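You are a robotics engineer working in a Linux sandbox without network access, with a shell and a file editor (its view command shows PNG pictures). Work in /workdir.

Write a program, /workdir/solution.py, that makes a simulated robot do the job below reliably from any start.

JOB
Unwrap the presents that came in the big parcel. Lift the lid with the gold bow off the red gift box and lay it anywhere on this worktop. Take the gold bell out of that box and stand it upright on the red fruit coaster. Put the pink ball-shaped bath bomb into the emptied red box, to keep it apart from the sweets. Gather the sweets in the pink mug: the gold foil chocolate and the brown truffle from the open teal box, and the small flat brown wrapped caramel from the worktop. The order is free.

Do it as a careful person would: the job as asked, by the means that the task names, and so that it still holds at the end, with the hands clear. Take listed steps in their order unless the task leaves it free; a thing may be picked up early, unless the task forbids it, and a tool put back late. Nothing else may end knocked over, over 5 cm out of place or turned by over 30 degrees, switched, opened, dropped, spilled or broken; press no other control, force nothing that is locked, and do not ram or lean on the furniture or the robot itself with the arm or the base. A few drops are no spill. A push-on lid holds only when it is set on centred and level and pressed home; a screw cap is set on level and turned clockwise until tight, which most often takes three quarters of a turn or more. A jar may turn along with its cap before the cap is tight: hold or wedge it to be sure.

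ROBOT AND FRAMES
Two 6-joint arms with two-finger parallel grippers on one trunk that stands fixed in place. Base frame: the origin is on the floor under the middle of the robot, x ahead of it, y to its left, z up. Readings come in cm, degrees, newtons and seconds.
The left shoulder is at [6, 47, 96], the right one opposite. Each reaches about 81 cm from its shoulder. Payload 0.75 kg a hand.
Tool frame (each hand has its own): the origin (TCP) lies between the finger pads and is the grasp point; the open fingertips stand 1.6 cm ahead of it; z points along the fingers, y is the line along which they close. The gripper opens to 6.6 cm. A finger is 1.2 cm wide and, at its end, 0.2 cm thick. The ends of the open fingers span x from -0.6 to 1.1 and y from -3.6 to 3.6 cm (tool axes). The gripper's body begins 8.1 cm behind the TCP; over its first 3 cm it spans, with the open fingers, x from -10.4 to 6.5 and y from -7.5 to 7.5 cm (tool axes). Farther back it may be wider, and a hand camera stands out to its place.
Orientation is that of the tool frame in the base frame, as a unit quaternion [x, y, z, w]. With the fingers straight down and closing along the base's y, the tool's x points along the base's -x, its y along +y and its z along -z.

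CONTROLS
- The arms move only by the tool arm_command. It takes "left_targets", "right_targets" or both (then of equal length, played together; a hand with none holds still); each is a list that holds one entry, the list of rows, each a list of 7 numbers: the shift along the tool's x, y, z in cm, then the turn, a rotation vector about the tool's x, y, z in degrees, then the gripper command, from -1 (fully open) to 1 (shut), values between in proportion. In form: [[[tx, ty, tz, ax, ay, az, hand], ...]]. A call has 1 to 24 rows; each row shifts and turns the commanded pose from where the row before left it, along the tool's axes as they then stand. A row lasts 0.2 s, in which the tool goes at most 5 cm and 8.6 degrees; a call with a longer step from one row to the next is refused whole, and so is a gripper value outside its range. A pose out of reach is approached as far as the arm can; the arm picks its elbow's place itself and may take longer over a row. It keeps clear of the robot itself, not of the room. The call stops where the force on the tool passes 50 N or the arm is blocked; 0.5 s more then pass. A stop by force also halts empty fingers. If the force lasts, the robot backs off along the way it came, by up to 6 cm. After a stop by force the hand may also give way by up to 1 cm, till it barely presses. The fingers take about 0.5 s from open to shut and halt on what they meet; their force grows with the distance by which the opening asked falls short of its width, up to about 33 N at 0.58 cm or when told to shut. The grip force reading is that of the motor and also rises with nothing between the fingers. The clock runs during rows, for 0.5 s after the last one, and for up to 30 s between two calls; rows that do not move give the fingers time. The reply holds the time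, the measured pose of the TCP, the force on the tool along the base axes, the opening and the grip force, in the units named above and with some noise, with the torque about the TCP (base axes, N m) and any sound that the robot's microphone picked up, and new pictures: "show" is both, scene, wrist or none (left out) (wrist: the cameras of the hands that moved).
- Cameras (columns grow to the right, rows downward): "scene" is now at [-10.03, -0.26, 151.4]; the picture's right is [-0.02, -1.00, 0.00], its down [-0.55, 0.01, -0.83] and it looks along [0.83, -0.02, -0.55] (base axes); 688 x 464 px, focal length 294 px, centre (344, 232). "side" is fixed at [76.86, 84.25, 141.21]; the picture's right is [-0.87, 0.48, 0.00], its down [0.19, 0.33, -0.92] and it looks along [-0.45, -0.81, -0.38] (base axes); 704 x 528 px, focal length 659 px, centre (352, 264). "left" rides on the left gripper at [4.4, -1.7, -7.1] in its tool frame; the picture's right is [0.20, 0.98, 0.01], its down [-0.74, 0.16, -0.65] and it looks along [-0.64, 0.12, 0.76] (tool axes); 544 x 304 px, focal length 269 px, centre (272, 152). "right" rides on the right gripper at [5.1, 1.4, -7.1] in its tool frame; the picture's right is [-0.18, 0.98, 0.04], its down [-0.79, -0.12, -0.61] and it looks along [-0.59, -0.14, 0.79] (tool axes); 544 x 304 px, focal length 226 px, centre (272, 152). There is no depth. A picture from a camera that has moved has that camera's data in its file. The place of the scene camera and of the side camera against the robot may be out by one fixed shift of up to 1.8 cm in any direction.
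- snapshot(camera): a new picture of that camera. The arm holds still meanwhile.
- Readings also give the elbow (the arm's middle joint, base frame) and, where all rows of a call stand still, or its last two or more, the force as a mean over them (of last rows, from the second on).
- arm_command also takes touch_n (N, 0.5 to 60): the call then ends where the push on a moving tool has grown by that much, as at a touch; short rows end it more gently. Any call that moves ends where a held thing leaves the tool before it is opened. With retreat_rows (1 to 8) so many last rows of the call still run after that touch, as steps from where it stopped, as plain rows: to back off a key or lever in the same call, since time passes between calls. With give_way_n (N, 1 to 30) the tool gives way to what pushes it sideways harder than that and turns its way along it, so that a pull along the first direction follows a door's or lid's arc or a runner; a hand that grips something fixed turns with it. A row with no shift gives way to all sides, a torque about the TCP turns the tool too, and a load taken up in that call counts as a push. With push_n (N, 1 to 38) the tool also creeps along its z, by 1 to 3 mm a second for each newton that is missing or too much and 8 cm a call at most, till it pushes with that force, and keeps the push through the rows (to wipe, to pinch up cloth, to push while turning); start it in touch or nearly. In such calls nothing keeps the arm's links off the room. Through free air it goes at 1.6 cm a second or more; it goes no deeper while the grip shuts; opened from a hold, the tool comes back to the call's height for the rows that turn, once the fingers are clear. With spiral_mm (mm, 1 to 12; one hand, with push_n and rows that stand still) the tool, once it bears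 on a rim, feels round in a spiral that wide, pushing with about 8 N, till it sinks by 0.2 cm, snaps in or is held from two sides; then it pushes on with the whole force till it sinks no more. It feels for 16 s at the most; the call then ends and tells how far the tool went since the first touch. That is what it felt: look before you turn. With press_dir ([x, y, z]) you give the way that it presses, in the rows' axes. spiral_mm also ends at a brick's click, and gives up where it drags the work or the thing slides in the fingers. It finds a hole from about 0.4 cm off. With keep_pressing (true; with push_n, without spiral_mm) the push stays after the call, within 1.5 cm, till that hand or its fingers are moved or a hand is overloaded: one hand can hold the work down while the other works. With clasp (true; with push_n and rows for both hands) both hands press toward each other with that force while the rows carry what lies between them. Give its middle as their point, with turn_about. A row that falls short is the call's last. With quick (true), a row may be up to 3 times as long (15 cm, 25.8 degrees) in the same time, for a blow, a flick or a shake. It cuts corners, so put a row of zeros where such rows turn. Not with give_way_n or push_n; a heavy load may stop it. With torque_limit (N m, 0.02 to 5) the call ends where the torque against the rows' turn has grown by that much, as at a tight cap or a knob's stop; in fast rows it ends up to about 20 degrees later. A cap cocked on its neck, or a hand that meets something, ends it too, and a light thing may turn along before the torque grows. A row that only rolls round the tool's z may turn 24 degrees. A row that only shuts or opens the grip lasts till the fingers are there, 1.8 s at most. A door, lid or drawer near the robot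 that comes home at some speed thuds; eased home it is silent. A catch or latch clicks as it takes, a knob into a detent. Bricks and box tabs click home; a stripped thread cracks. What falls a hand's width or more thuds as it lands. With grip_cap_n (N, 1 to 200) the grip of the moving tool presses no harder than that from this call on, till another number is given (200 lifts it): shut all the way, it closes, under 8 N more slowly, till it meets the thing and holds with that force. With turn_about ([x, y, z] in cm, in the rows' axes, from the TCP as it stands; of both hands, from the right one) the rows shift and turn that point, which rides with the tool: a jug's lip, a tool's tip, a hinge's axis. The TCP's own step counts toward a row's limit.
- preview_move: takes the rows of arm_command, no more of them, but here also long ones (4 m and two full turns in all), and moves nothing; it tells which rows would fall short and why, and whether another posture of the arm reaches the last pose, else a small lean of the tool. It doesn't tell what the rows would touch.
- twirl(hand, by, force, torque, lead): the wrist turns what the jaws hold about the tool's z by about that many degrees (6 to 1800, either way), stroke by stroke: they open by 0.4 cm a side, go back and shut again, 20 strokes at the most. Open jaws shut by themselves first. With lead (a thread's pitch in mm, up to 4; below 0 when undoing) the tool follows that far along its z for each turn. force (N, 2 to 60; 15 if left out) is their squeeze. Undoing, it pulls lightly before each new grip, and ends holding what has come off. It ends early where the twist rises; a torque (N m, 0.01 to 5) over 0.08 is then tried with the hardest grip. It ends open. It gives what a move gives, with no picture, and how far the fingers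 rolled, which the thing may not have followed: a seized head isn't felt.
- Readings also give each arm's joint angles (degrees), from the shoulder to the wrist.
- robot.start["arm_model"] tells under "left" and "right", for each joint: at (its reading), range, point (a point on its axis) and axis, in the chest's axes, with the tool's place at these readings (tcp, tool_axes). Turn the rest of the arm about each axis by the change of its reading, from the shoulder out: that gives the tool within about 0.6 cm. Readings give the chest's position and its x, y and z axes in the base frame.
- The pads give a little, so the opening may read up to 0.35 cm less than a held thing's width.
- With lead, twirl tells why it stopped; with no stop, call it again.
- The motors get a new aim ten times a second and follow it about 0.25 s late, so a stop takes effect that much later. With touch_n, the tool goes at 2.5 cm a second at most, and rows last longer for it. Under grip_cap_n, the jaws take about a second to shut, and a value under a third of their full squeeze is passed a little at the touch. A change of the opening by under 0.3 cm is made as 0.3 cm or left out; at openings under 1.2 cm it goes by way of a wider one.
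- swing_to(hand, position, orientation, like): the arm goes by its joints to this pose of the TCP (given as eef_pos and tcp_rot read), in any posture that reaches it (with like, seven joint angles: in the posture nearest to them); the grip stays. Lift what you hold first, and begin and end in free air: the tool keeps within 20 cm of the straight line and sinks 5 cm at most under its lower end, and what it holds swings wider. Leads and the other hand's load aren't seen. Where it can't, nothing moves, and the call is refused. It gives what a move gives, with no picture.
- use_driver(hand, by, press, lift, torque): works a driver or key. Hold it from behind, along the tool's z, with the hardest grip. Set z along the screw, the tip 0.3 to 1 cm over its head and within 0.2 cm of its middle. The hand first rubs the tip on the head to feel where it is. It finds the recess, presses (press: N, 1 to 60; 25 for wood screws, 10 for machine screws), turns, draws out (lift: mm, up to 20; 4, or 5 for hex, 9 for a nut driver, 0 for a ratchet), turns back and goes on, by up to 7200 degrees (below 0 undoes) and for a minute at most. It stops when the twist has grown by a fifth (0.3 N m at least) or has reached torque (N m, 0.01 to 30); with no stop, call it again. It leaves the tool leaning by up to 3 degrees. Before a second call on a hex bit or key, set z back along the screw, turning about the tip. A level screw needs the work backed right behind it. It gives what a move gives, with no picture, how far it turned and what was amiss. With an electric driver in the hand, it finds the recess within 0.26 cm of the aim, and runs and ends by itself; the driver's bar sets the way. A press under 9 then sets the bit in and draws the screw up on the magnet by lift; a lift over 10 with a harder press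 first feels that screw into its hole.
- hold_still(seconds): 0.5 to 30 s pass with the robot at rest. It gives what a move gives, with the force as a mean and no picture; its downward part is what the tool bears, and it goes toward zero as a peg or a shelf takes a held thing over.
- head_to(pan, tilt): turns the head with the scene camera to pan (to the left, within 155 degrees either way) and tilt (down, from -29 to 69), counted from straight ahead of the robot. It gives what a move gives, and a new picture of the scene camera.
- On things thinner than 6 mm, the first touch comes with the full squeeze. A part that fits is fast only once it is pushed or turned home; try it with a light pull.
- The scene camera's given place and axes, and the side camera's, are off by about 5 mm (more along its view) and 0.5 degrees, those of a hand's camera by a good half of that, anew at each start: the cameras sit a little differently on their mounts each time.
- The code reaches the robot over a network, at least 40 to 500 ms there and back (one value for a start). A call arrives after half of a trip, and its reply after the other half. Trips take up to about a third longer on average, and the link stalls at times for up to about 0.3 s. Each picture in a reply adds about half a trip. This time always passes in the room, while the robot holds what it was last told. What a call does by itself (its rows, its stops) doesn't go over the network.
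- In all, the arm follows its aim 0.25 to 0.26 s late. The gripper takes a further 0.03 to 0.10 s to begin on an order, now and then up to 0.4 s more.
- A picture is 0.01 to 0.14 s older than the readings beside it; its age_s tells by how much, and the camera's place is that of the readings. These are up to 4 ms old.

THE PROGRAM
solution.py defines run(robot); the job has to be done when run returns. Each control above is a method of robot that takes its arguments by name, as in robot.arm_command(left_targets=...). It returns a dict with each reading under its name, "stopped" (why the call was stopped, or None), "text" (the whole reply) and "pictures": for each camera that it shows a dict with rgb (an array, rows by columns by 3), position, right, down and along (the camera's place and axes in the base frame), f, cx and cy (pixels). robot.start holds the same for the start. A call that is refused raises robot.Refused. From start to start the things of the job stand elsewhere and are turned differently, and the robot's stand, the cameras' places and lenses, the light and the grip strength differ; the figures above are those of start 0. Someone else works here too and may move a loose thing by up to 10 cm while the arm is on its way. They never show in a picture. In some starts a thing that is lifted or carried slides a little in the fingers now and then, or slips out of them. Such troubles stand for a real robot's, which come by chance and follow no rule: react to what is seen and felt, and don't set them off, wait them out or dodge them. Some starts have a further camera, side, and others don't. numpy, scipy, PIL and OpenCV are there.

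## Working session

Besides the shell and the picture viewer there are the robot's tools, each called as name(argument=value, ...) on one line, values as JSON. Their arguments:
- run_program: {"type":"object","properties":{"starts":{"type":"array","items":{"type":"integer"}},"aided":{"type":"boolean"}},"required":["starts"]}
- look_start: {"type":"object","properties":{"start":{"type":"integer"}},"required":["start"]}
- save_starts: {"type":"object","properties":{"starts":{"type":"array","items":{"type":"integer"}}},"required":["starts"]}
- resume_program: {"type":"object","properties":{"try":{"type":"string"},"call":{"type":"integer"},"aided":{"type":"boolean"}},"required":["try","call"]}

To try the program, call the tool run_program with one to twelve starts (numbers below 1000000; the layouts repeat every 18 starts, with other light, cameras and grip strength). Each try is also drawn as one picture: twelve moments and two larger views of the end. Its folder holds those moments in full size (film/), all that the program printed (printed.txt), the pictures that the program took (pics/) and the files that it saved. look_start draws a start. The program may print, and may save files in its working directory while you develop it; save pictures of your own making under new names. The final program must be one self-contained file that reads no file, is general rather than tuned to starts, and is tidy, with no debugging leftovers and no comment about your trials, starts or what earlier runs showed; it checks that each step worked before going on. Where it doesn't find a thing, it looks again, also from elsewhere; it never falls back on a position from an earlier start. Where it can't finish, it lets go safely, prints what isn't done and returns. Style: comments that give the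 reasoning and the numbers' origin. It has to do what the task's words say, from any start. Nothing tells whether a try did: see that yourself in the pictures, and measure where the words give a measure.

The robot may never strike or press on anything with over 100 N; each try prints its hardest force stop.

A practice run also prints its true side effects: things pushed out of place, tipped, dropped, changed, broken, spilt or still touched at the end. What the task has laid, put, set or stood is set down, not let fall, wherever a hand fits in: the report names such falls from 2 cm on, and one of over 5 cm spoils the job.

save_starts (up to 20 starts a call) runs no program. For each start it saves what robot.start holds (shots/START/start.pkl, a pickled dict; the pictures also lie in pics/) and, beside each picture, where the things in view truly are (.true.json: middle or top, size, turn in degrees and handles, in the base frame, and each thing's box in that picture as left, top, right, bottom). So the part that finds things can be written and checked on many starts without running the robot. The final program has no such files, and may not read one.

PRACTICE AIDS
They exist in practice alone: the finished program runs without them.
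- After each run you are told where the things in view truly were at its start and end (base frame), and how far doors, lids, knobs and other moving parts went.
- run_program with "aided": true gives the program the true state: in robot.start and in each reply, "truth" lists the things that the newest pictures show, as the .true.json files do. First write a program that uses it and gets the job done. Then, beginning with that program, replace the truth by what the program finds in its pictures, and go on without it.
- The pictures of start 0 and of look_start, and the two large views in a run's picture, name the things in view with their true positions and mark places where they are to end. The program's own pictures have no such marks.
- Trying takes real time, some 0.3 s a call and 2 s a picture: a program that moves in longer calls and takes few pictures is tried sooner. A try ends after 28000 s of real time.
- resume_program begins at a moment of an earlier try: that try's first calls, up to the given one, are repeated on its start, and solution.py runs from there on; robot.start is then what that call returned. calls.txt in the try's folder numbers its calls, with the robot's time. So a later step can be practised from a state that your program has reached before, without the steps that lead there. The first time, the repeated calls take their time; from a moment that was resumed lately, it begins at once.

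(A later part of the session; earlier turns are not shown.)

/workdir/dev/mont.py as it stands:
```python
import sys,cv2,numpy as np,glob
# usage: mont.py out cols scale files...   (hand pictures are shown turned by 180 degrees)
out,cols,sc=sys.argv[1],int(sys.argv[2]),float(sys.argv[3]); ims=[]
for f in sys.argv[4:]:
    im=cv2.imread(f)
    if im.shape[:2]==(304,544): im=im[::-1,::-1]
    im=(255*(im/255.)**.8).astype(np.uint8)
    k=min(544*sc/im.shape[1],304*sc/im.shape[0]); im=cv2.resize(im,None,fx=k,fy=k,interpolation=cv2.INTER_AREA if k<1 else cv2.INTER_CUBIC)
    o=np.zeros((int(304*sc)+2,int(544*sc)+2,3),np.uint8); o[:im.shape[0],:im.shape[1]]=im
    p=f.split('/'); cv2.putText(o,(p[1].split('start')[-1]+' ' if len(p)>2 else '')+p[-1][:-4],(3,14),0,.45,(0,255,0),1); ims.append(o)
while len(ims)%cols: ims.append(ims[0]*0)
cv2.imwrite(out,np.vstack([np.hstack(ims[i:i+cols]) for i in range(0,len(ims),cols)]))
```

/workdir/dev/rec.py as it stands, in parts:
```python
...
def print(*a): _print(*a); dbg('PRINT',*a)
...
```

run_program(starts=[126,127,128,129,130,131,132,133,134,135,136,137])

```text
start 126: the program ran to its end; ended at 506 s after 279 calls; force stops 0; side effects: none; picture: runs/028_start126/film.png
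truly, at the start (base frame, cm): box lid middle [45.7, -4.2, 101.0], turned -82.0 degrees; fruit coaster middle [62.4, 4.2, 91.6], turned 60.0 degrees; wrapped caramel middle [44.5, 35.5, 92.3], turned 161.0 degrees; mug middle [55.1, 23.5, 96.1], turned -103.0 degrees; chocolate truffle middle [44.4, 10.8, 92.9], turned -76.0 degrees; bath bomb middle [43.9, -38.2, 94.4], turned 148.0 degrees; gift box middle [45.7, -4.2, 96.2], turned -82.0 degrees; front packing tape middle [56.7, -24.9, 99.9], turned -90.0 degrees; mug middle [61.4, 38.8, 96.3], turned -110.0 degrees; gift box middle [43.8, 12.7, 94.5], turned -76.0 degrees
truly, at the end (base frame, cm): box lid middle [40.7, -22.9, 93.5], turned -100.0 degrees; bell ornament middle [62.3, 4.4, 95.9], turned -41.0 degrees; fruit coaster middle [62.4, 4.2, 91.6], turned 60.0 degrees; wrapped caramel middle [55.2, 25.4, 95.4], turned -39.0 degrees; mug middle [55.1, 23.5, 96.1], turned -103.0 degrees; chocolate truffle middle [57.1, 24.9, 93.2], turned 44.0 degrees; bath bomb middle [46.5, -3.3, 94.8], turned -115.0 degrees; gift box middle [45.4, -4.3, 96.2], turned -85.0 degrees; bag of sugar middle [36.9, -62.0, 98.4], turned -180.0 degrees; front packing tape middle [56.7, -24.9, 99.9], turned -90.0 degrees; mug middle [61.4, 38.8, 96.3], turned -110.0 degrees; wooden star middle [41.7, -75.6, 92.2], turned -90.0 degrees
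truly, parts that move: top kitchen chest drawer slides from 0 (shut) to 585 (open) mm: 0 at the start, 0 to 0 on the way, 0 at the end; second kitchen chest drawer slides from 0 (shut) to 585 (open) mm: 0 at the start, 0 to 0 on the way, 0 at the end

start 127: the program ran to its end; ended at 537 s after 272 calls; force stops 0; side effects: none; picture: runs/028_start127/film.png
truly, at the start (base frame, cm): box lid middle [43.7, -0.3, 101.1], turned -103.0 degrees; fruit coaster middle [64.0, 25.5, 91.7], turned 22.0 degrees; wrapped caramel middle [36.2, 27.3, 92.4], turned 84.0 degrees; mug middle [39.0, 38.2, 96.2], turned -173.0 degrees; foil chocolate middle [39.4, 19.5, 92.8], turned -100.0 degrees; chocolate truffle middle [39.0, 15.5, 93.0], turned -100.0 degrees; bath bomb middle [44.2, -31.6, 94.4], turned 177.0 degrees; gift box middle [43.7, -0.4, 96.3], turned -103.0 degrees; tumbler middle [44.1, -60.0, 96.4], turned 135.0 degrees; gift box middle [39.2, 17.5, 94.6], turned -100.0 degrees; wooden star middle [49.6, -71.1, 92.3], turned -83.0 degrees; front packing tape middle [58.5, -19.0, 100.0], turned -83.0 degrees
truly, at the end (base frame, cm): box lid middle [42.7, -18.1, 93.6], turned -98.0 degrees; bell ornament middle [64.0, 25.7, 96.0], turned -69.0 degrees; fruit coaster middle [64.0, 25.5, 91.7], turned 22.0 degrees; wrapped caramel middle [40.4, 38.4, 95.5], turned -14.0 degrees; mug middle [39.0, 38.2, 96.2], turned -173.0 degrees; chocolate truffle middle [41.9, 38.8, 93.3], turned 98.0 degrees; bath bomb middle [44.3, -0.1, 94.8], turned -25.0 degrees; gift box middle [43.7, -0.4, 96.3], turned -103.0 degrees; tumbler middle [44.1, -60.0, 96.4], turned 135.0 degrees; mug middle [55.8, 44.8, 96.4], turned -103.0 degrees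; gift box middle [39.2, 17.5, 94.6], turned -100.0 degrees; wooden star middle [49.6, -71.1, 92.3], turned -83.0 degrees; front packing tape middle [58.5, -19.0, 100.0], turned -83.0 degrees
truly, parts that move: top kitchen chest drawer slides from 0 (shut) to 585 (open) mm: 0 at the start, 0 to 0 on the way, 0 at the end; second kitchen chest drawer slides from 0 (shut) to 585 (open) mm: 0 at the start, 0 to 0 on the way, 0 at the end

start 128: the program ran to its end; ended at 581 s after 282 calls; force stops 0; side effects: none; picture: runs/028_start128/film.png
truly, at the start (base frame, cm): box lid middle [40.3, 3.0, 99.9], turned -76.0 degrees; fruit coaster middle [59.7, 14.1, 90.5], turned 25.0 degrees; wrapped caramel middle [38.0, 46.3, 91.3], turned -3.0 degrees; mug middle [55.2, 28.5, 95.1], turned -2.0 degrees; foil chocolate middle [38.9, 22.9, 91.6], turned -75.0 degrees; chocolate truffle middle [40.2, 19.1, 91.8], turned -75.0 degrees; bath bomb middle [30.3, -34.7, 93.0], turned 89.0 degrees; gift box middle [40.3, 3.0, 95.2], turned -76.0 degrees; gift box middle [39.5, 21.0, 93.4], turned -75.0 degrees; wooden star middle [39.1, -68.4, 91.1], turned -88.0 degrees; front packing tape middle [52.7, -17.3, 98.8], turned -88.0 degrees; big parcel middle [68.6, -46.8, 98.8], turned -88.0 degrees; marker pen middle [58.0, 2.7, 91.2], turned -98.0 degrees
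truly, at the end (base frame, cm): box lid middle [37.0, 38.8, 92.4], turned -81.0 degrees; bell ornament middle [60.0, 14.0, 94.9], turned -111.0 degrees; fruit coaster middle [59.7, 14.1, 90.5], turned 25.0 degrees; wrapped caramel middle [53.6, 28.4, 94.6], turned 162.0 degrees; mug middle [55.2, 28.5, 95.1], turned -2.0 degrees; chocolate truffle middle [52.2, 29.9, 92.1], turned -77.0 degrees; bath bomb middle [40.8, 2.4, 93.4], turned -90.0 degrees; gift box middle [40.4, 2.9, 95.2], turned -76.0 degrees; mug middle [55.7, 46.5, 95.2], turned -108.0 degrees; wooden star middle [39.1, -68.4, 91.1], turned -88.0 degrees; gift box middle [39.3, 21.0, 93.4], turned -75.0 degrees; front packing tape middle [52.7, -17.3, 98.8], turned -88.0 degrees; big parcel middle [68.6, -46.8, 98.8], turned -88.0 degrees
truly, parts that move: top kitchen chest drawer slides from 0 (shut) to 585 (open) mm: 0 at the start, 0 to 0 on the way, 0 at the end; second kitchen chest drawer slides from 0 (shut) to 585 (open) mm: 0 at the start, 0 to 0 on the way, 0 at the end
foil chocolate: the foil chocolate is no longer where it was

start 129: the program ran to its end; ended at 637 s after 346 calls; force stops 0; side effects: none; picture: runs/028_start129/film.png
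truly, at the start (base frame, cm): box lid middle [51.9, 13.5, 100.7], turned -78.0 degrees; fruit coaster middle [68.6, 30.4, 91.3], turned 165.0 degrees; wrapped caramel middle [41.3, 48.7, 92.0], turned -98.0 degrees; mug middle [57.4, 43.8, 95.8], turned -92.0 degrees; foil chocolate middle [47.7, 33.4, 92.4], turned -89.0 degrees; chocolate truffle middle [48.0, 29.4, 92.6], turned -89.0 degrees; bath bomb middle [53.5, -20.2, 94.0], turned 52.0 degrees; gift box middle [51.9, 13.4, 95.9], turned -78.0 degrees; lid middle [52.0, -44.4, 103.1], turned 94.0 degrees; cocoa tin middle [52.0, -44.4, 97.4], turned 94.0 degrees; gift box middle [47.8, 31.4, 94.2], turned -89.0 degrees; wooden star middle [54.8, -57.8, 91.9], turned -84.0 degrees; lid middle [35.7, 67.9, 106.4], turned 42.0 degrees; tumbler middle [50.3, 60.4, 95.8], turned 152.0 degrees
truly, at the end (base frame, cm): box lid middle [49.5, -6.9, 93.2], turned -72.0 degrees; bell ornament middle [68.8, 30.4, 95.6], turned -100.0 degrees; fruit coaster middle [68.6, 30.5, 91.3], turned 165.0 degrees; wrapped caramel middle [57.7, 45.6, 95.4], turned -164.0 degrees; mug middle [57.4, 43.8, 95.8], turned -92.0 degrees; chocolate truffle middle [59.1, 46.4, 92.9], turned 77.0 degrees; bath bomb middle [51.1, 12.2, 94.5], turned -38.0 degrees; gift box middle [52.0, 13.5, 95.9], turned -78.0 degrees; lid middle [35.7, 67.9, 106.4], turned 42.0 degrees; lid middle [52.0, -44.4, 103.1], turned 94.0 degrees; coffee jar middle [35.7, 67.9, 99.2], turned 42.0 degrees; cocoa tin middle [52.0, -44.4, 97.4], turned 94.0 degrees; tumbler middle [50.3, 60.4, 95.8], turned 152.0 degrees; gift box middle [47.8, 31.4, 94.2], turned -89.0 degrees; wooden star middle [54.8, -57.8, 91.9], turned -84.0 degrees; mug middle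 [62.5, 58.0, 96.0], turned -104.0 degrees
truly, parts that move: top kitchen chest drawer slides from 0 (shut) to 585 (open) mm: 0 at the start, 0 to 0 on the way, 0 at the end

start 130: the program ran to its end; ended at 661 s after 344 calls; force stops 0; side effects: none; picture: runs/028_start130/film.png
truly, at the start (base frame, cm): 
truly, at the end (base frame, cm): 
truly, parts that move: top kitchen chest drawer slides from 0 (shut) to 585 (open) mm: 0 at the start, 0 to 0 on the way, 0 at the end; second kitchen chest drawer slides from 0 (shut) to 585 (open) mm: 0 at the start, 0 to 0 on the way, 0 at the end
bell: the bell is no longer where it was
bell: the bell is no longer where it was
bell: the fingers missed the bell

start 131: the program ran to its end; ended at 560 s after 273 calls; force stops 0; side effects: none; picture: runs/028_start131/film.png
truly, at the start (base frame, cm): box lid middle [44.2, -21.7, 101.3], turned -96.0 degrees; fruit coaster middle [66.7, -5.5, 91.8], turned -17.0 degrees; wrapped caramel middle [52.1, 19.0, 92.6], turned -180.0 degrees; mug middle [53.5, 6.3, 96.4], turned 176.0 degrees; foil chocolate middle [44.4, -1.0, 92.9], turned -79.0 degrees; chocolate truffle middle [45.4, -4.8, 93.2], turned -79.0 degrees; bath bomb middle [36.8, -66.2, 94.4], turned -100.0 degrees; gift box middle [44.2, -21.7, 96.5], turned -96.0 degrees; front packing tape middle [52.6, -42.7, 100.2], turned -97.0 degrees; gift box middle [44.9, -2.9, 94.8], turned -79.0 degrees; marker pen middle [60.7, -23.7, 92.5], turned -107.0 degrees
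truly, at the end (base frame, cm): box lid middle [36.5, -40.2, 93.8], turned -101.0 degrees; bell ornament middle [66.7, -5.9, 96.2], turned 22.0 degrees; fruit coaster middle [66.7, -5.5, 91.8], turned -17.0 degrees; wrapped caramel middle [55.2, 6.6, 95.7], turned -91.0 degrees; mug middle [53.5, 6.3, 96.4], turned 176.0 degrees; foil chocolate middle [56.5, 8.1, 93.4], turned -40.0 degrees; chocolate truffle middle [56.9, 5.6, 93.6], turned -56.0 degrees; bath bomb middle [43.4, -22.1, 94.8], turned -61.0 degrees; gift box middle [44.2, -21.7, 96.5], turned -96.0 degrees; front packing tape middle [52.6, -42.7, 100.2], turned -97.0 degrees; lid middle [28.1, -79.5, 114.8], turned 121.0 degrees; juice carton middle [28.1, -79.5, 103.3], turned 121.0 degrees; top packing tape middle [67.5, -44.5, 108.6], turned -97.0 degrees; brown parcel end middle [67.8, -41.8, 100.2], turned -97.0 degrees
truly, parts that move: top kitchen chest drawer slides from 0 (shut) to 585 (open) mm: 0 at the start, 0 to 0 on the way, 0 at the end; second kitchen chest drawer slides from 0 (shut) to 585 (open) mm: 0 at the start, 0 to 0 on the way, 0 at the end

start 132: the program ran to its end; ended at 569 s after 309 calls; force stops 0; side effects: none; picture: runs/028_start132/film.png
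truly, at the start (base frame, cm): box lid middle [47.4, 11.7, 99.6], turned -88.0 degrees; fruit coaster middle [63.5, 21.7, 90.2], turned -87.0 degrees; wrapped caramel middle [41.8, 45.5, 91.0], turned -81.0 degrees; mug middle [52.7, 54.8, 94.8], turned 81.0 degrees; foil chocolate middle [49.2, 33.1, 91.3], turned -92.0 degrees; chocolate truffle middle [49.3, 29.2, 91.5], turned -92.0 degrees; bath bomb middle [41.6, -29.0, 92.7], turned -173.0 degrees; gift box middle [47.4, 11.6, 94.9], turned -88.0 degrees; wooden star middle [35.8, -57.6, 90.9], turned -96.0 degrees; gift box middle [49.2, 31.2, 93.1], turned -92.0 degrees; teaspoon middle [34.7, -72.3, 90.4], turned -96.0 degrees; big parcel middle [68.8, -40.4, 98.5], turned -96.0 degrees
truly, at the end (base frame, cm): box lid middle [42.3, -10.7, 92.1], turned -78.0 degrees; bell ornament middle [63.5, 21.8, 94.6], turned -34.0 degrees; fruit coaster middle [63.5, 21.7, 90.2], turned -87.0 degrees; wrapped caramel middle [52.3, 53.0, 94.3], turned 39.0 degrees; mug middle [52.7, 54.8, 94.8], turned 81.0 degrees; chocolate truffle middle [51.4, 51.5, 91.8], turned -118.0 degrees; bath bomb middle [46.8, 11.9, 93.4], turned 4.0 degrees; gift box middle [47.5, 11.6, 94.9], turned -89.0 degrees; wooden star middle [35.8, -57.6, 90.9], turned -96.0 degrees; gift box middle [49.2, 31.2, 93.1], turned -92.0 degrees; teaspoon middle [34.7, -72.3, 90.4], turned -96.0 degrees; tumbler middle [62.5, 38.8, 94.6], turned 166.0 degrees
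truly, parts that move: top kitchen chest drawer slides from 0 (shut) to 585 (open) mm: 0 at the start, 0 to 0 on the way, 0 at the end; second kitchen chest drawer slides from 0 (shut) to 585 (open) mm: 0 at the start, 0 to 0 on the way, 0 at the end

start 133: the program ran to its end; ended at 506 s after 270 calls; force stops 0; side effects: none; picture: runs/028_start133/film.png
truly, at the start (base frame, cm): box lid middle [42.4, 4.6, 100.5], turned -94.0 degrees; fruit coaster middle [66.2, 14.8, 91.1], turned 160.0 degrees; wrapped caramel middle [41.6, 36.2, 91.9], turned -107.0 degrees; mug middle [46.7, 45.4, 95.7], turned 82.0 degrees; foil chocolate middle [43.2, 24.4, 92.2], turned -98.0 degrees; chocolate truffle middle [42.9, 20.4, 92.4], turned -98.0 degrees; bath bomb middle [28.6, -28.1, 94.0], turned -112.0 degrees; gift box middle [42.4, 4.6, 95.8], turned -94.0 degrees; gift box middle [43.1, 22.4, 94.0], turned -98.0 degrees; wooden star middle [32.1, -66.7, 91.7], turned 85.0 degrees; lid middle [64.5, 31.7, 114.0], turned -134.0 degrees; big parcel middle [64.0, -48.8, 99.4], turned -95.0 degrees; front packing tape middle [51.9, -17.6, 99.4], turned -95.0 degrees; juice carton middle [64.5, 31.7, 102.6], turned -134.0 degrees; marker pen middle [59.5, 1.6, 91.8], turned -105.0 degrees
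truly, at the end (base frame, cm): box lid middle [36.8, -14.5, 93.0], turned 169.0 degrees; bell ornament middle [65.2, 14.9, 95.4], turned -1.0 degrees; fruit coaster middle [66.0, 14.8, 91.1], turned 160.0 degrees; wrapped caramel middle [46.4, 43.7, 95.2], turned 8.0 degrees; mug middle [46.7, 45.4, 95.7], turned 82.0 degrees; chocolate truffle middle [45.8, 42.0, 92.7], turned -148.0 degrees; bath bomb middle [42.0, 1.4, 94.3], turned 69.0 degrees; gift box middle [42.4, 4.6, 95.8], turned -94.0 degrees; lid middle [38.3, 63.9, 101.3], turned 17.0 degrees; peanut butter jar middle [38.3, 63.9, 96.4], turned 17.0 degrees; wooden star middle [32.1, -66.7, 91.7], turned 85.0 degrees; lid middle [64.5, 31.7, 114.0], turned -134.0 degrees; gift box middle [43.1, 22.4, 94.0], turned -98.0 degrees; big parcel middle [64.0, -48.8, 99.4], turned -95.0 degrees; mug middle [62.7, 45.3, 95.8], turned -115.0 degrees; juice carton middle [64.5, 31.7, 102.6], turned -134.0 degrees
truly, parts that move: top kitchen chest drawer slides from 0 (shut) to 585 (open) mm: 0 at the start, 0 to 0 on the way, 0 at the end; second kitchen chest drawer slides from 0 (shut) to 585 (open) mm: 0 at the start, 0 to 0 on the way, 0 at the end

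start 134: the program ran to its end; ended at 837 s after 393 calls; force stops 0; side effects: present bath bomb on the floor; picture: runs/028_start134/film.png
truly, at the start (base frame, cm): box lid middle [48.1, 13.1, 100.0], turned -89.0 degrees; fruit coaster middle [67.1, 35.2, 90.6], turned -5.0 degrees; wrapped caramel middle [33.4, 42.3, 91.4], turned 168.0 degrees; mug middle [43.1, 51.3, 95.2], turned 92.0 degrees; foil chocolate middle [42.7, 32.1, 91.7], turned -74.0 degrees; chocolate truffle middle [44.0, 28.3, 91.9], turned -74.0 degrees; bath bomb middle [47.3, -23.5, 93.5], turned -9.0 degrees; gift box middle [48.1, 13.0, 95.3], turned -89.0 degrees; gift box middle [43.4, 30.2, 93.5], turned -74.0 degrees; tumbler middle [51.4, -46.6, 95.0], turned -94.0 degrees; wooden star middle [51.2, -57.0, 91.2], turned -84.0 degrees; teaspoon middle [52.6, -71.6, 90.8], turned -83.0 degrees
truly, at the end (base frame, cm): box lid middle [46.2, -8.3, 92.5], turned -75.0 degrees; bell ornament middle [66.3, 35.4, 95.0], turned -94.0 degrees; fruit coaster middle [67.1, 35.2, 90.6], turned -5.0 degrees; wrapped caramel middle [42.9, 49.5, 94.5], turned -8.0 degrees; mug middle [43.1, 51.3, 95.2], turned 92.0 degrees; chocolate truffle middle [44.4, 50.9, 92.2], turned 146.0 degrees; bath bomb middle [20.6, 95.8, 2.5], turned 107.0 degrees; gift box middle [48.1, 13.0, 95.3], turned -89.0 degrees; gift box middle [43.2, 30.2, 93.5], turned -74.0 degrees; tumbler middle [51.4, -46.6, 95.0], turned -94.0 degrees; wooden star middle [51.2, -57.0, 91.2], turned -84.0 degrees; mug middle [58.9, 58.9, 95.3], turned -104.0 degrees
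truly, parts that move: top kitchen chest drawer slides from 0 (shut) to 585 (open) mm: 0 at the start, 0 to 0 on the way, 0 at the end; second kitchen chest drawer slides from 0 (shut) to 585 (open) mm: 0 at the start, 0 to 0 on the way, 0 at the end
bath bomb: the bath bomb was not found
bath bomb: the bath bomb was not found
Not done: bringing the bath bomb to the red box.

start 135: the program ran to its end; ended at 551 s after 306 calls; force stops 0; side effects: none; picture: runs/028_start135/film.png
truly, at the start (base frame, cm): box lid middle [41.4, 8.3, 99.9], turned -80.0 degrees; fruit coaster middle [61.4, 18.8, 90.5], turned -126.0 degrees; wrapped caramel middle [34.6, 55.9, 91.2], turned 178.0 degrees; mug middle [54.1, 33.2, 95.0], turned 2.0 degrees; foil chocolate middle [38.9, 29.5, 91.6], turned -77.0 degrees; chocolate truffle middle [40.0, 25.6, 91.8], turned -77.0 degrees; bath bomb middle [29.0, -30.4, 93.3], turned 84.0 degrees; gift box middle [41.4, 8.3, 95.1], turned -80.0 degrees; gift box middle [39.4, 27.5, 93.4], turned -77.0 degrees; wooden star middle [35.0, -62.4, 91.1], turned -91.0 degrees; big parcel middle [66.2, -42.2, 98.8], turned -91.0 degrees; teaspoon middle [35.2, -77.2, 90.7], turned -90.0 degrees; marker pen middle [57.8, 7.8, 91.2], turned -101.0 degrees; mug middle [57.6, 51.6, 95.2], turned -111.0 degrees; front packing tape middle [51.7, -12.0, 98.8], turned -91.0 degrees
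truly, at the end (base frame, cm): box lid middle [38.9, 43.9, 92.4], turned -83.0 degrees; bell ornament middle [60.8, 19.1, 94.8], turned -97.0 degrees; fruit coaster middle [61.4, 18.8, 90.5], turned -126.0 degrees; wrapped caramel middle [52.0, 33.0, 94.3], turned 8.0 degrees; mug middle [54.1, 33.2, 95.0], turned 2.0 degrees; chocolate truffle middle [51.9, 34.8, 92.1], turned 175.0 degrees; bath bomb middle [38.8, 4.6, 93.6], turned -8.0 degrees; gift box middle [41.3, 8.3, 95.1], turned -80.0 degrees; soap cap middle [31.2, 79.2, 111.6], turned -81.0 degrees; wooden star middle [35.0, -62.4, 91.1], turned -91.0 degrees; gift box middle [39.4, 27.5, 93.4], turned -77.0 degrees; mug middle [57.6, 51.6, 95.2], turned -111.0 degrees; dish soap bottle middle [31.2, 79.2, 100.9], turned -81.0 degrees; big parcel middle [66.2, -42.2, 98.8], turned -91.0 degrees
truly, parts that move: top kitchen chest drawer slides from 0 (shut) to 585 (open) mm: 0 at the start, 0 to 0 on the way, 0 at the end; second kitchen chest drawer slides from 0 (shut) to 585 (open) mm: 0 at the start, 0 to 0 on the way, 0 at the end

start 136: the program ran to its end; ended at 595 s after 314 calls; force stops 0; side effects: none; picture: runs/028_start136/film.png
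truly, at the start (base frame, cm): 
truly, at the end (base frame, cm): 
truly, parts that move: top kitchen chest drawer slides from 0 (shut) to 585 (open) mm: 0 at the start, 0 to 0 on the way, 0 at the end; second kitchen chest drawer slides from 0 (shut) to 585 (open) mm: 0 at the start, 0 to 0 on the way, 0 at the end
bell: the bell is no longer where it was

start 137: the program ran to its end; ended at 508 s after 272 calls; force stops 0; side effects: none; picture: runs/028_start137/film.png
truly, at the start (base frame, cm): box lid middle [42.3, 9.8, 99.9], turned -101.0 degrees; fruit coaster middle [60.0, 19.8, 90.4], turned -97.0 degrees; wrapped caramel middle [43.1, 50.9, 91.2], turned -168.0 degrees; mug middle [49.7, 34.5, 95.0], turned -94.0 degrees; foil chocolate middle [39.9, 29.1, 91.5], turned -90.0 degrees; chocolate truffle middle [40.2, 25.1, 91.8], turned -90.0 degrees; bath bomb middle [35.3, -21.7, 93.3], turned 78.0 degrees; gift box middle [42.3, 9.8, 95.1], turned -101.0 degrees; gift box middle [40.0, 27.1, 93.4], turned -90.0 degrees; wooden star middle [37.5, -61.2, 91.1], turned -90.0 degrees; teaspoon middle [37.2, -75.9, 90.6], turned -90.0 degrees; big parcel middle [67.7, -40.6, 98.7], turned -90.0 degrees; marker pen middle [58.7, 9.3, 91.1], turned -100.0 degrees; front packing tape middle [52.8, -10.5, 98.8], turned -90.0 degrees
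truly, at the end (base frame, cm): box lid middle [36.0, 42.5, 92.4], turned -91.0 degrees; bell ornament middle [60.2, 19.9, 94.8], turned -103.0 degrees; fruit coaster middle [60.0, 19.8, 90.4], turned -97.0 degrees; wrapped caramel middle [49.5, 36.4, 94.3], turned -33.0 degrees; mug middle [49.7, 34.5, 95.0], turned -94.0 degrees; chocolate truffle middle [51.4, 35.5, 92.1], turned 129.0 degrees; bath bomb middle [42.4, 10.6, 93.8], turned 120.0 degrees; gift box middle [42.3, 9.8, 95.1], turned -101.0 degrees; tumbler middle [33.7, 63.9, 94.8], turned -98.0 degrees; wooden star middle [37.5, -61.2, 91.1], turned -90.0 degrees; gift box middle [40.0, 27.1, 93.4], turned -90.0 degrees; mug middle [57.9, 53.1, 95.2], turned -110.0 degrees; big parcel middle [67.7, -40.6, 98.7], turned -90.0 degrees; teaspoon middle [37.2, -75.9, 90.6], turned -90.0 degrees
truly, parts that move: top kitchen chest drawer slides from 0 (shut) to 585 (open) mm: 0 at the start, 0 to 0 on the way, 0 at the end; second kitchen chest drawer slides from 0 (shut) to 585 (open) mm: 0 at the start, 0 to 0 on the way, 0 at the end
```

```bash
cd /workdir; sed -n '/ERRAND bath/,$p' runs/028_start134/out.txt | cut -c1-190 | head -36; echo; sed -n '/ERRAND bell/,/ERRAND bath/p' runs/028_start130/out.txt | cut -c1-170 | head -50
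```

```text
222 ERRAND bath bomb
223 view58 s all: RED 0 LID0 TEAL0 MUG0 BATH0 BELL0 
225 view59 l red : RED 0 TEAL0 COAS0 BELL0 
229 view60 r bath: LID0 BATH0 
229 PLAN bomb_grips right [ 95.7   0.5 -29.2] cost 0.10 p [ 47.4 -23.   94. ] q [ 36  12 103 -21  41 -47] 
229   size [6.44 5.94]
231 view61 r bath: red - LID0 BATH0 
235   approach True (0,0,0)(1,1,0) off [-2.23 -0.31  3.93]
236 view62 r bath: red - LID0 BATH0 BELL0 
238   approach True (-1,1,-1)(0,0,0) off [-0.98 -0.11  1.75]
239 view63 r bath: LID0 BATH0 BELL0 
242   approach True (0,-1,0)(0,0,0)(0,0,0) off [-0.03 -0.04 -0.01]
244   shut 6.10 11.10
245 PLAN onto_worktop right [36.9 10.5 50.4] cost 4.28 p [36.4 10.5 93.9] q [ 63  45  48  -3  58 -82] red box:1.8
245   route True room 6.48 1.81 h 4 5 8 8 8 8 11 12 12 11 6
250   approach True (-1,1,1)(0,2,3) off [ 0.04 -0.15  0.83]
254   touch_down True (0,1,3)(-1,-2,-1)(0,-2,-2)(0,-2,-5) off [-0.    0.24  0.15]
255   let go 6.05 6.60
257   shed 6.05 5.45 (0,-1,-5)
259 view64 s all: TEAL0 MUG0 BELL0 
260 SOUND heard: thud
263 view65 l red : RED 0 TEAL0 COAS0 BELL0 
265 view66 l bath: RED 0 LID0 TEAL0 
267 view67 l bath: RED 0 LID0 TEAL0 
269 view68 l bath: RED 0 LID0 MUG0 BELL0 
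273 view69 r bath: RED 0 LID0 TEAL0 MUG0 BELL0 
276 view70 l bath/red : RED 0 TEAL0 COAS0 BELL0 
278 view71 l bath/red : TEAL0 
280 view72 l bath/red : RED 0 COAS1 BELL0 
283 view73 l bath/red : RED 0 LID0 
307 cand bath bomb
331 cand bath bomb
331 PRINT bath bomb: the bath bomb was not found
331 ERRAND bath bomb
332 view74 s all: RED 0 LID0 TEAL0 MUG0 BELL0 
334 view75 l red : RED 0 TEAL0 COAS0 BELL0 

179 ERRAND bell
180 view51 s all: RED 0 LID0 TEAL0 MUG0 COAS0 BATH0 
182 view52 l coas: COAS0 
184 view53 l bell/red : RED 0 TEAL0 COAS0 BELL0 
184 PLAN bell_grips left [-11.6  20.    0.3] cost 0.70 p [42.8  8.5 99.8] q [-51  25  70  13  71 -42] red box:1.6
186 view54 l bell/red : RED 0 teal- 
186 PRINT bell: the bell is no longer where it was
188 view55 s all: RED 0 LID0 TEAL0 BATH0 
190 view56 l coas: COAS0 
192 view57 l bell/red : RED 0 TEAL0 COAS0 BELL1,0 
192 PLAN bell_grips left [ 6.6 20.   0.3] cost 0.77 p [40.6  9.6 99.8] q [-54  23  72  18  76 -64] red box:1.5
194 view58 l bell/red : RED 0 TEAL0 
194 PRINT bell: the bell is no longer where it was
196 view59 s all: RED 0 LID0 TEAL0 BATH0 
198 view60 l coas: COAS0 
200 view61 l bell/red : RED 0 TEAL1 COAS0 BELL1 
200 PLAN bell_grips left [ 5.7 20.   0.2] cost 0.70 p [40.7  9.4 99.7] q [-54  24  71  18  75 -63] red box:1.6
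202 view62 l bell/red : RED 0 TEAL0 
206   approach True (-1,-1,-2)(0,0,-1) off [-1.55 -0.12  4.3 ]
207 view63 l bell/red : RED 0 teal- 
209   approach True (1,0,0)(1,1,1) off [-0.73 -0.15  1.8 ]
210 view64 l bell/red : RED 0 
213   approach True (-1,0,-1)(0,-1,2)(-1,1,0) off [ 0.07 -0.1   0.02]
215   shut 0.00 23.20
216 PRINT bell: the fingers missed the bell
218 view65 s all: RED 0 LID0 TEAL0 COAS0 BATH0 
221 view66 l coas: COAS0 
223 view67 l bell/red : RED 0 TEAL0 COAS0 BELL999,0 
223 PLAN bell_grips left [-60.5  20.    0.3] cost 0.69 p [42.8  8.2 99.7] q [-45  22  73  -6  65  18] red box:1.6
225 view68 l bell/red : RED 0 BELL1 
229   approach True (0,0,0)(0,-1,1) off [-0.73  1.48  4.14]
230 view69 l bell/red : RED 0 BELL0 
232   approach True (1,0,0)(0,-2,2) off [-0.36  0.76  1.65]
233 view70 l bell/red : RED 0 
236   approach True (0,2,-2)(0,1,0)(0,0,0) off [-0.05 -0.04  0.03]
238   shut 1.04 17.00
239 PLAN onto_coaster left [38.3  0.   0.   0. ] cost 0.09 p [57.9 23.5 99.7] q [-25  30  62   1  69  -3] 
239   route True room 8.10 1.70 h 11 13 13 13 12 8 5
242 view71 s coas: RED 0 TEAL0 MUG0 COAS0 BATH0 
244   approach True (0,0,3)(0,0,0) off [ 0.02 -0.    1.06]
251   touch_down True (1,-1,6)(0,-2,2)(0,1,-2)(0,1,0)(0,1,0)(0,1,-3)(-1,1,-5) off [ 0.13 -0.12 -0.53]
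252   let go 0.93 3.03
256 view72 l bell: COAS0 BELL0 
256 ERRAND bath bomb
```

```bash
cd /workdir && sed -n '244,262p' runs/028_start134/calls.txt | cut -c1-220; ls runs/028_start134/film; cat dev/zoom.py; python dev/mont.py /tmp/m.png 2 0.6 runs/028_start134/v6[0345].jpg; grep -A4 "PLAN onto_worktop" runs/0{15,18,19,20,28}*/out.txt | grep -B2 "let go [56]" | grep touch | cut -c1-150
```

```text
244 491.9 s arm_command
245 494.2 s arm_command
246 500.0 s arm_command
247 501.0 s arm_command
248 502.3 s arm_command
249 503.6 s arm_command
250 504.8 s arm_command
251 506.1 s arm_command
252 507.3 s arm_command
253 508.6 s arm_command
254 509.9 s arm_command
255 511.1 s arm_command
256 513.3 s arm_command
257 515.0 s arm_command
258 516.2 s arm_command
259 516.6 s snapshot
260 523.0 s arm_command
261 526.1 s arm_command
262 531.8 s arm_command
00_0s.png
01_38s.png
02_102s.png
03_142s.png
04_193s.png
05_254s.png
06_368s.png
07_476s.png
08_602s.png
09_686s.png
10_774s.png
11_837s.png
# zoom.py run n,n,n [x0 y0 w h] : brightened raw views
import sys; sys.path.insert(0,'/workdir/dev')
from load import *
import numpy as np,cv2
V={d['n']:d for d in views('/workdir/runs/'+sys.argv[1])}; ims=[]
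x,y,w,h=map(int,sys.argv[3:7]) if len(sys.argv)>3 else (0,0,544,304)
for n in map(int,sys.argv[2].split(',')):
    im=V[n]['view']['rgb'][...,::-1]; im=cv2.resize(im,(544,304))[y:y+h,x:x+w]; im=np.clip(im.astype(float)**.6*255**.4,0,255).astype(np.uint8)
    im=cv2.resize(im,(480,480*h//w),interpolation=cv2.INTER_CUBIC); cv2.putText(im,str(n),(3,14),0,.5,(0,255,255)); ims.append(im)
ims+=[ims[0]*0]*(-len(ims)%3); cv2.imwrite('/tmp/m.png',np.vstack([np.hstack(ims[i:i+3]) for i in range(0,len(ims),3)]))
runs/015_start10/out.txt-295   touch_down True (0,0,-2)(-1,-1,-5)(-1,-1,-5)(-1,-1,-8) off [0.13 0.13 0.48]
runs/015_start3/out.txt-251   touch_down True (0,0,-2)(1,0,-1)(1,0,-1)(0,-1,-3)(0,-2,-6) off [0.01 0.19 0.4 ]
runs/015_start6/out.txt-249   touch_down True (1,-1,0)(0,-1,-1)(1,-1,1)(1,-2,-2)(-1,-1,-4) off [0.05 0.14 0.03]
runs/019_start27/out.txt-267   touch_down True (0,-1,0)(0,1,-1)(0,0,-2)(0,0,-3)(-1,0,-5)(-1,0,-8) off [ 0.08  0.04 -0.05]
runs/019_start30/out.txt-248   touch_down True (0,-1,0)(0,-1,-1)(0,-1,-3)(0,-1,-3)(0,-1,-6) off [0.01 0.1  0.02]
runs/019_start35/out.txt-276   touch_down True (0,0,3)(0,0,-1)(0,0,0)(0,1,0)(0,0,-3)(-1,-1,-5) off [ 0.09  0.1  -0.15]
runs/020_start111/out.txt-241   touch_down True (-1,0,1)(-1,0,-2)(-1,-1,-5) off [0.1  0.09 0.2 ]
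runs/020_start112/out.txt-297   touch_down True (0,0,1)(1,0,1)(0,0,0)(0,-1,-2)(0,-2,-5) off [-0.01  0.2   0.09]
runs/020_start114/out.txt-250   touch_down True (1,-1,2)(1,-1,-1)(1,-1,0)(1,0,0)(0,-1,-3)(0,-2,-6) off [ 0.01  0.23 -0.06]
runs/020_start118/out.txt-272   touch_down True (-1,0,-2)(-1,0,-3)(-2,0,-5)(-2,-1,-7) off [0.21 0.08 0.09]
runs/020_start121/out.txt-276   touch_down True (0,0,1)(0,0,0)(0,-1,0)(0,-1,-1)(-2,-1,-3)(-2,-2,-7) off [ 0.16  0.16 -0.02]
runs/020_start121/out.txt-317   touch_down True (0,1,0)(0,1,0)(1,1,0)(0,1,-1)(-1,0,-3)(-1,0,-6) off [ 0.14  0.06 -0.01]
runs/020_start121/out.txt-358   touch_down True (0,0,1)(0,0,-1)(0,0,0)(0,-1,-1)(-2,-2,-4) off [ 0.23  0.19 -0.05]
runs/020_start121/out.txt-401   touch_down True (-1,0,-1)(-1,0,-1)(-1,0,-1)(-1,0,-1)(-1,0,-2)(-2,-2,-4)(-2,-2,-7) off [0.23 0.15 0.06]
runs/020_start122/out.txt-249   touch_down True (-1,-1,0)(0,-1,0)(0,0,0)(1,-1,-1)(0,-2,-3)(0,-2,-6) off [ 0.    0.19 -0.02]
runs/028_start129/out.txt-255   touch_down True (0,0,0)(0,0,-1)(0,-1,0)(-1,-1,-2)(-2,-1,-5) off [0.14 0.13 0.02]
runs/028_start129/out.txt-296   touch_down True (0,1,1)(-1,-1,-3)(-2,-1,-1)(-2,-1,-3)(-2,-1,-3)(-1,-1,-5) off [ 0.14  0.09 -0.33]
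runs/028_start130/out.txt-288   touch_down True (-1,1,0)(-1,1,0)(0,0,-1)(-1,-1,-4)(-1,-1,-7) off [ 0.08  0.07 -0.12]
runs/028_start132/out.txt-253   touch_down True (0,0,-1)(-1,-1,0)(0,0,0)(0,0,0)(0,-1,-2)(0,-1,-5) off [ 0.02  0.13 -0.14]
runs/028_start134/out.txt-254   touch_down True (0,1,3)(-1,-2,-1)(0,-2,-2)(0,-2,-5) off [-0.    0.24  0.15]
runs/028_start135/out.txt-254   touch_down True (-1,1,1)(-1,0,-3)(0,1,-1)(1,1,-1)(1,1,1)(0,-1,-3)(-1,-2,-6) off [ 0.06  0.23 -0.58]
runs/028_start136/out.txt-262   touch_down True (-1,0,0)(0,0,-1)(0,0,0)(-1,0,-1)(0,-1,-3)(0,-1,-3)(-1,-1,-6) off [ 0.07  0.07 -0.11]
```

View /tmp/m.png

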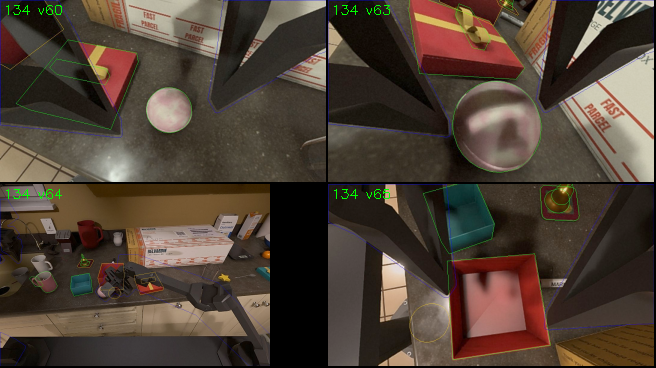

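```bash
cd /workdir && python -c "
import cv2
im=cv2.imread('runs/028_start134/v64.jpg'); print(im.shape); cv2.imwrite('/tmp/m.png',cv2.resize(im[380:640,380:800],None,fx=2.5,fy=2.5,interpolation=2))"; grep -c "PLAN onto_worktop" runs/0{19,20,28}*/out.txt | grep -v ":1"; sed -n '/ERRAND bath/,$p' runs/020_start121/out.txt | grep "PLAN\|shed" | cut -c1-170;  sed -n '/ERRAND bath/,$p' runs/028_start129/out.txt | grep "PLAN\|shed" | cut -c1-170
```

```text
(928, 1376, 3)
runs/019_start27/out.txt:2
runs/019_start30/out.txt:2
runs/019_start35/out.txt:2
runs/020_start111/out.txt:2
runs/020_start112/out.txt:2
runs/020_start114/out.txt:2
runs/020_start118/out.txt:2
runs/020_start121/out.txt:5
runs/020_start122/out.txt:2
runs/028_start129/out.txt:3
runs/028_start130/out.txt:2
runs/028_start132/out.txt:2
runs/028_start134/out.txt:2
runs/028_start135/out.txt:2
runs/028_start136/out.txt:2
250 PLAN bomb_grips right [ 43.8  -0.  -27. ] cost 9.04 p [ 40.  -26.5  94.9] q [ 44  10 103 -29  70  11] 
266 PLAN onto_worktop right [ 49.6 -21.8  36. ] cost 13.87 p [ 49.5 -21.3  94.8] q [ 38  20  89 -25  55 -30] 
279   shed 6.11 5.41 (0,-1,-1)
291 PLAN bomb_grips right [ 89.4   0.1 -26.9] cost 10.46 p [ 50.4 -21.6  94.9] q [ 36  19  91 -20  50 -43] 
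307 PLAN onto_worktop right [ 39.2 -21.8  16.8] cost 12.14 p [ 39.1 -21.4  94.8] q [ 49   9 105 -29  60  -7] 
320   shed 6.17 5.35 (-2,0,-2)
332 PLAN bomb_grips right [-72.2  -0.1  26.9] cost 4.63 p [ 40.3 -22.7  95. ] q [ 40   1 115 -15  40 122] 
349 PLAN onto_worktop right [ 39.9 -22.7  15.3] cost 12.10 p [ 39.8 -23.4  94.9] q [ 40   0 116 -16  40 124] 
361   shed 6.01 5.31 (-1,0,-3)
373 PLAN bomb_grips right [71.9  0.  27.5] cost 10.52 p [ 40.9 -20.7  94.9] q [ 28  30  72  20  97 -45] 
389 PLAN onto_worktop right [  40.6    4.1 -108.2] cost 6.20 p [40.7  3.6 94.8] q [ 59  37  61 -11  57 114] lid:1.7 red box:1.6
404   shed 6.24 5.68 (0,-1,-3)
413 PLAN bomb_grips left [-132.8    0.2   30.5] cost 4.26 p [41.   5.1 95.1] q [-52  20  88   7  41  77] red box:1.9
429 PLAN into_red_box left [46.   5.  -7.4  0.8 -0.4  0.5] cost 12.25 p [52.4 13.6 96. ] q [-37  42  45   4  85 -84] red box:0.1
448   shed 6.11 5.41 (-1,3,0)
230 PLAN bomb_grips right [ 94.9   0.  -32.5] cost 1.55 p [ 52.3 -20.   94.7] q [ 36  20  90 -24  44 -45] 
246 PLAN onto_worktop right [ 44.  -21.9 -17.3] cost 13.18 p [ 43.7 -21.5  94.8] q [ 46  11 104 -36  52 -13] 
258   shed 6.22 5.50 (0,-2,0)
270 PLAN bomb_grips right [101.9   0.1 -32. ] cost 1.72 p [ 44.7 -21.6  94.7] q [ 39   7 109 -24  37 -47] 
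286 PLAN onto_worktop right [40.   9.1 22.1] cost 3.46 p [39.5  9.  94.7] q [ 61  43  51  -7  54 -78] 
307 PLAN bomb_grips left [-58.5  -0.   33.2] cost 1.61 p [39.   8.2 94.7] q [-62  33  70  34  81 -10] 
323 PLAN into_red_box left [-168.5    0.     7.2   -0.9   -1.     0.3] cost 10.98 p [49.8 12.5 95.5] q [-37  40  49  -5  85 132] red box:0.1
339   shed 6.22 5.50 (-1,0,-9)
```

View /tmp/m.png

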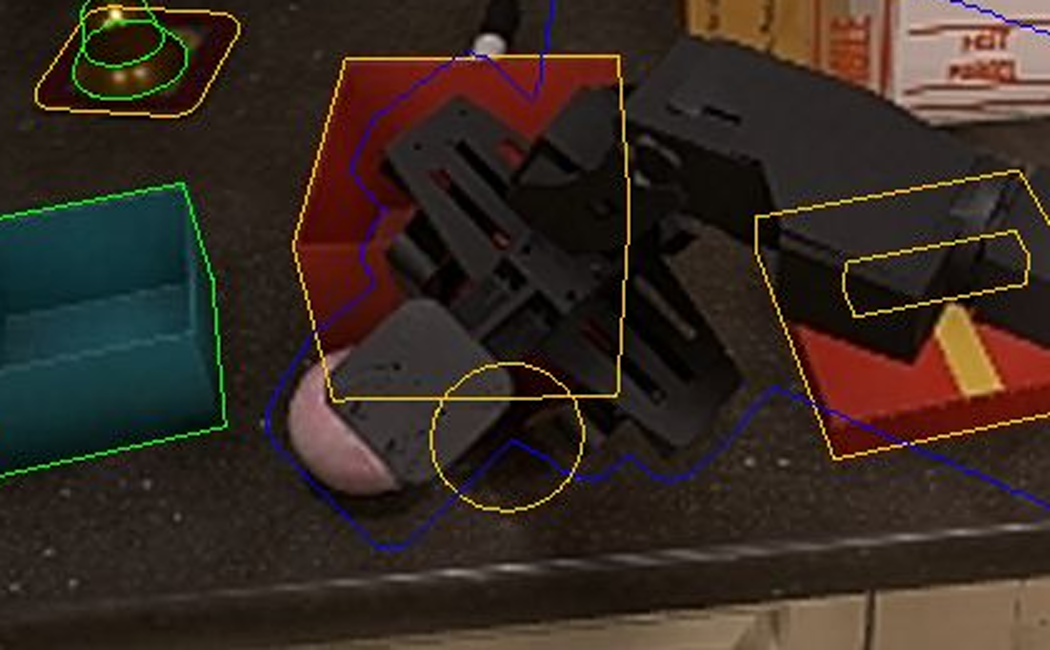

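```bash
cd /workdir && python - <<'E'
import cv2,numpy as np
ims=[]
for n in (53,54,57,58,61,62,63,67,68):
    im=cv2.imread(f'runs/028_start130/v{n}.jpg')[:,240:860]; im=np.clip(im.astype(float)**.7*255**.3,0,255).astype(np.uint8); im=cv2.resize(im,(460,450)); cv2.putText(im,str(n),(3,14),0,.5,(0,255,255)); ims.append(im)
cv2.imwrite('/tmp/m.png',np.vstack([np.hstack(ims[i:i+3]) for i in (0,3,6)]))
E
```

```text
(no output)
```

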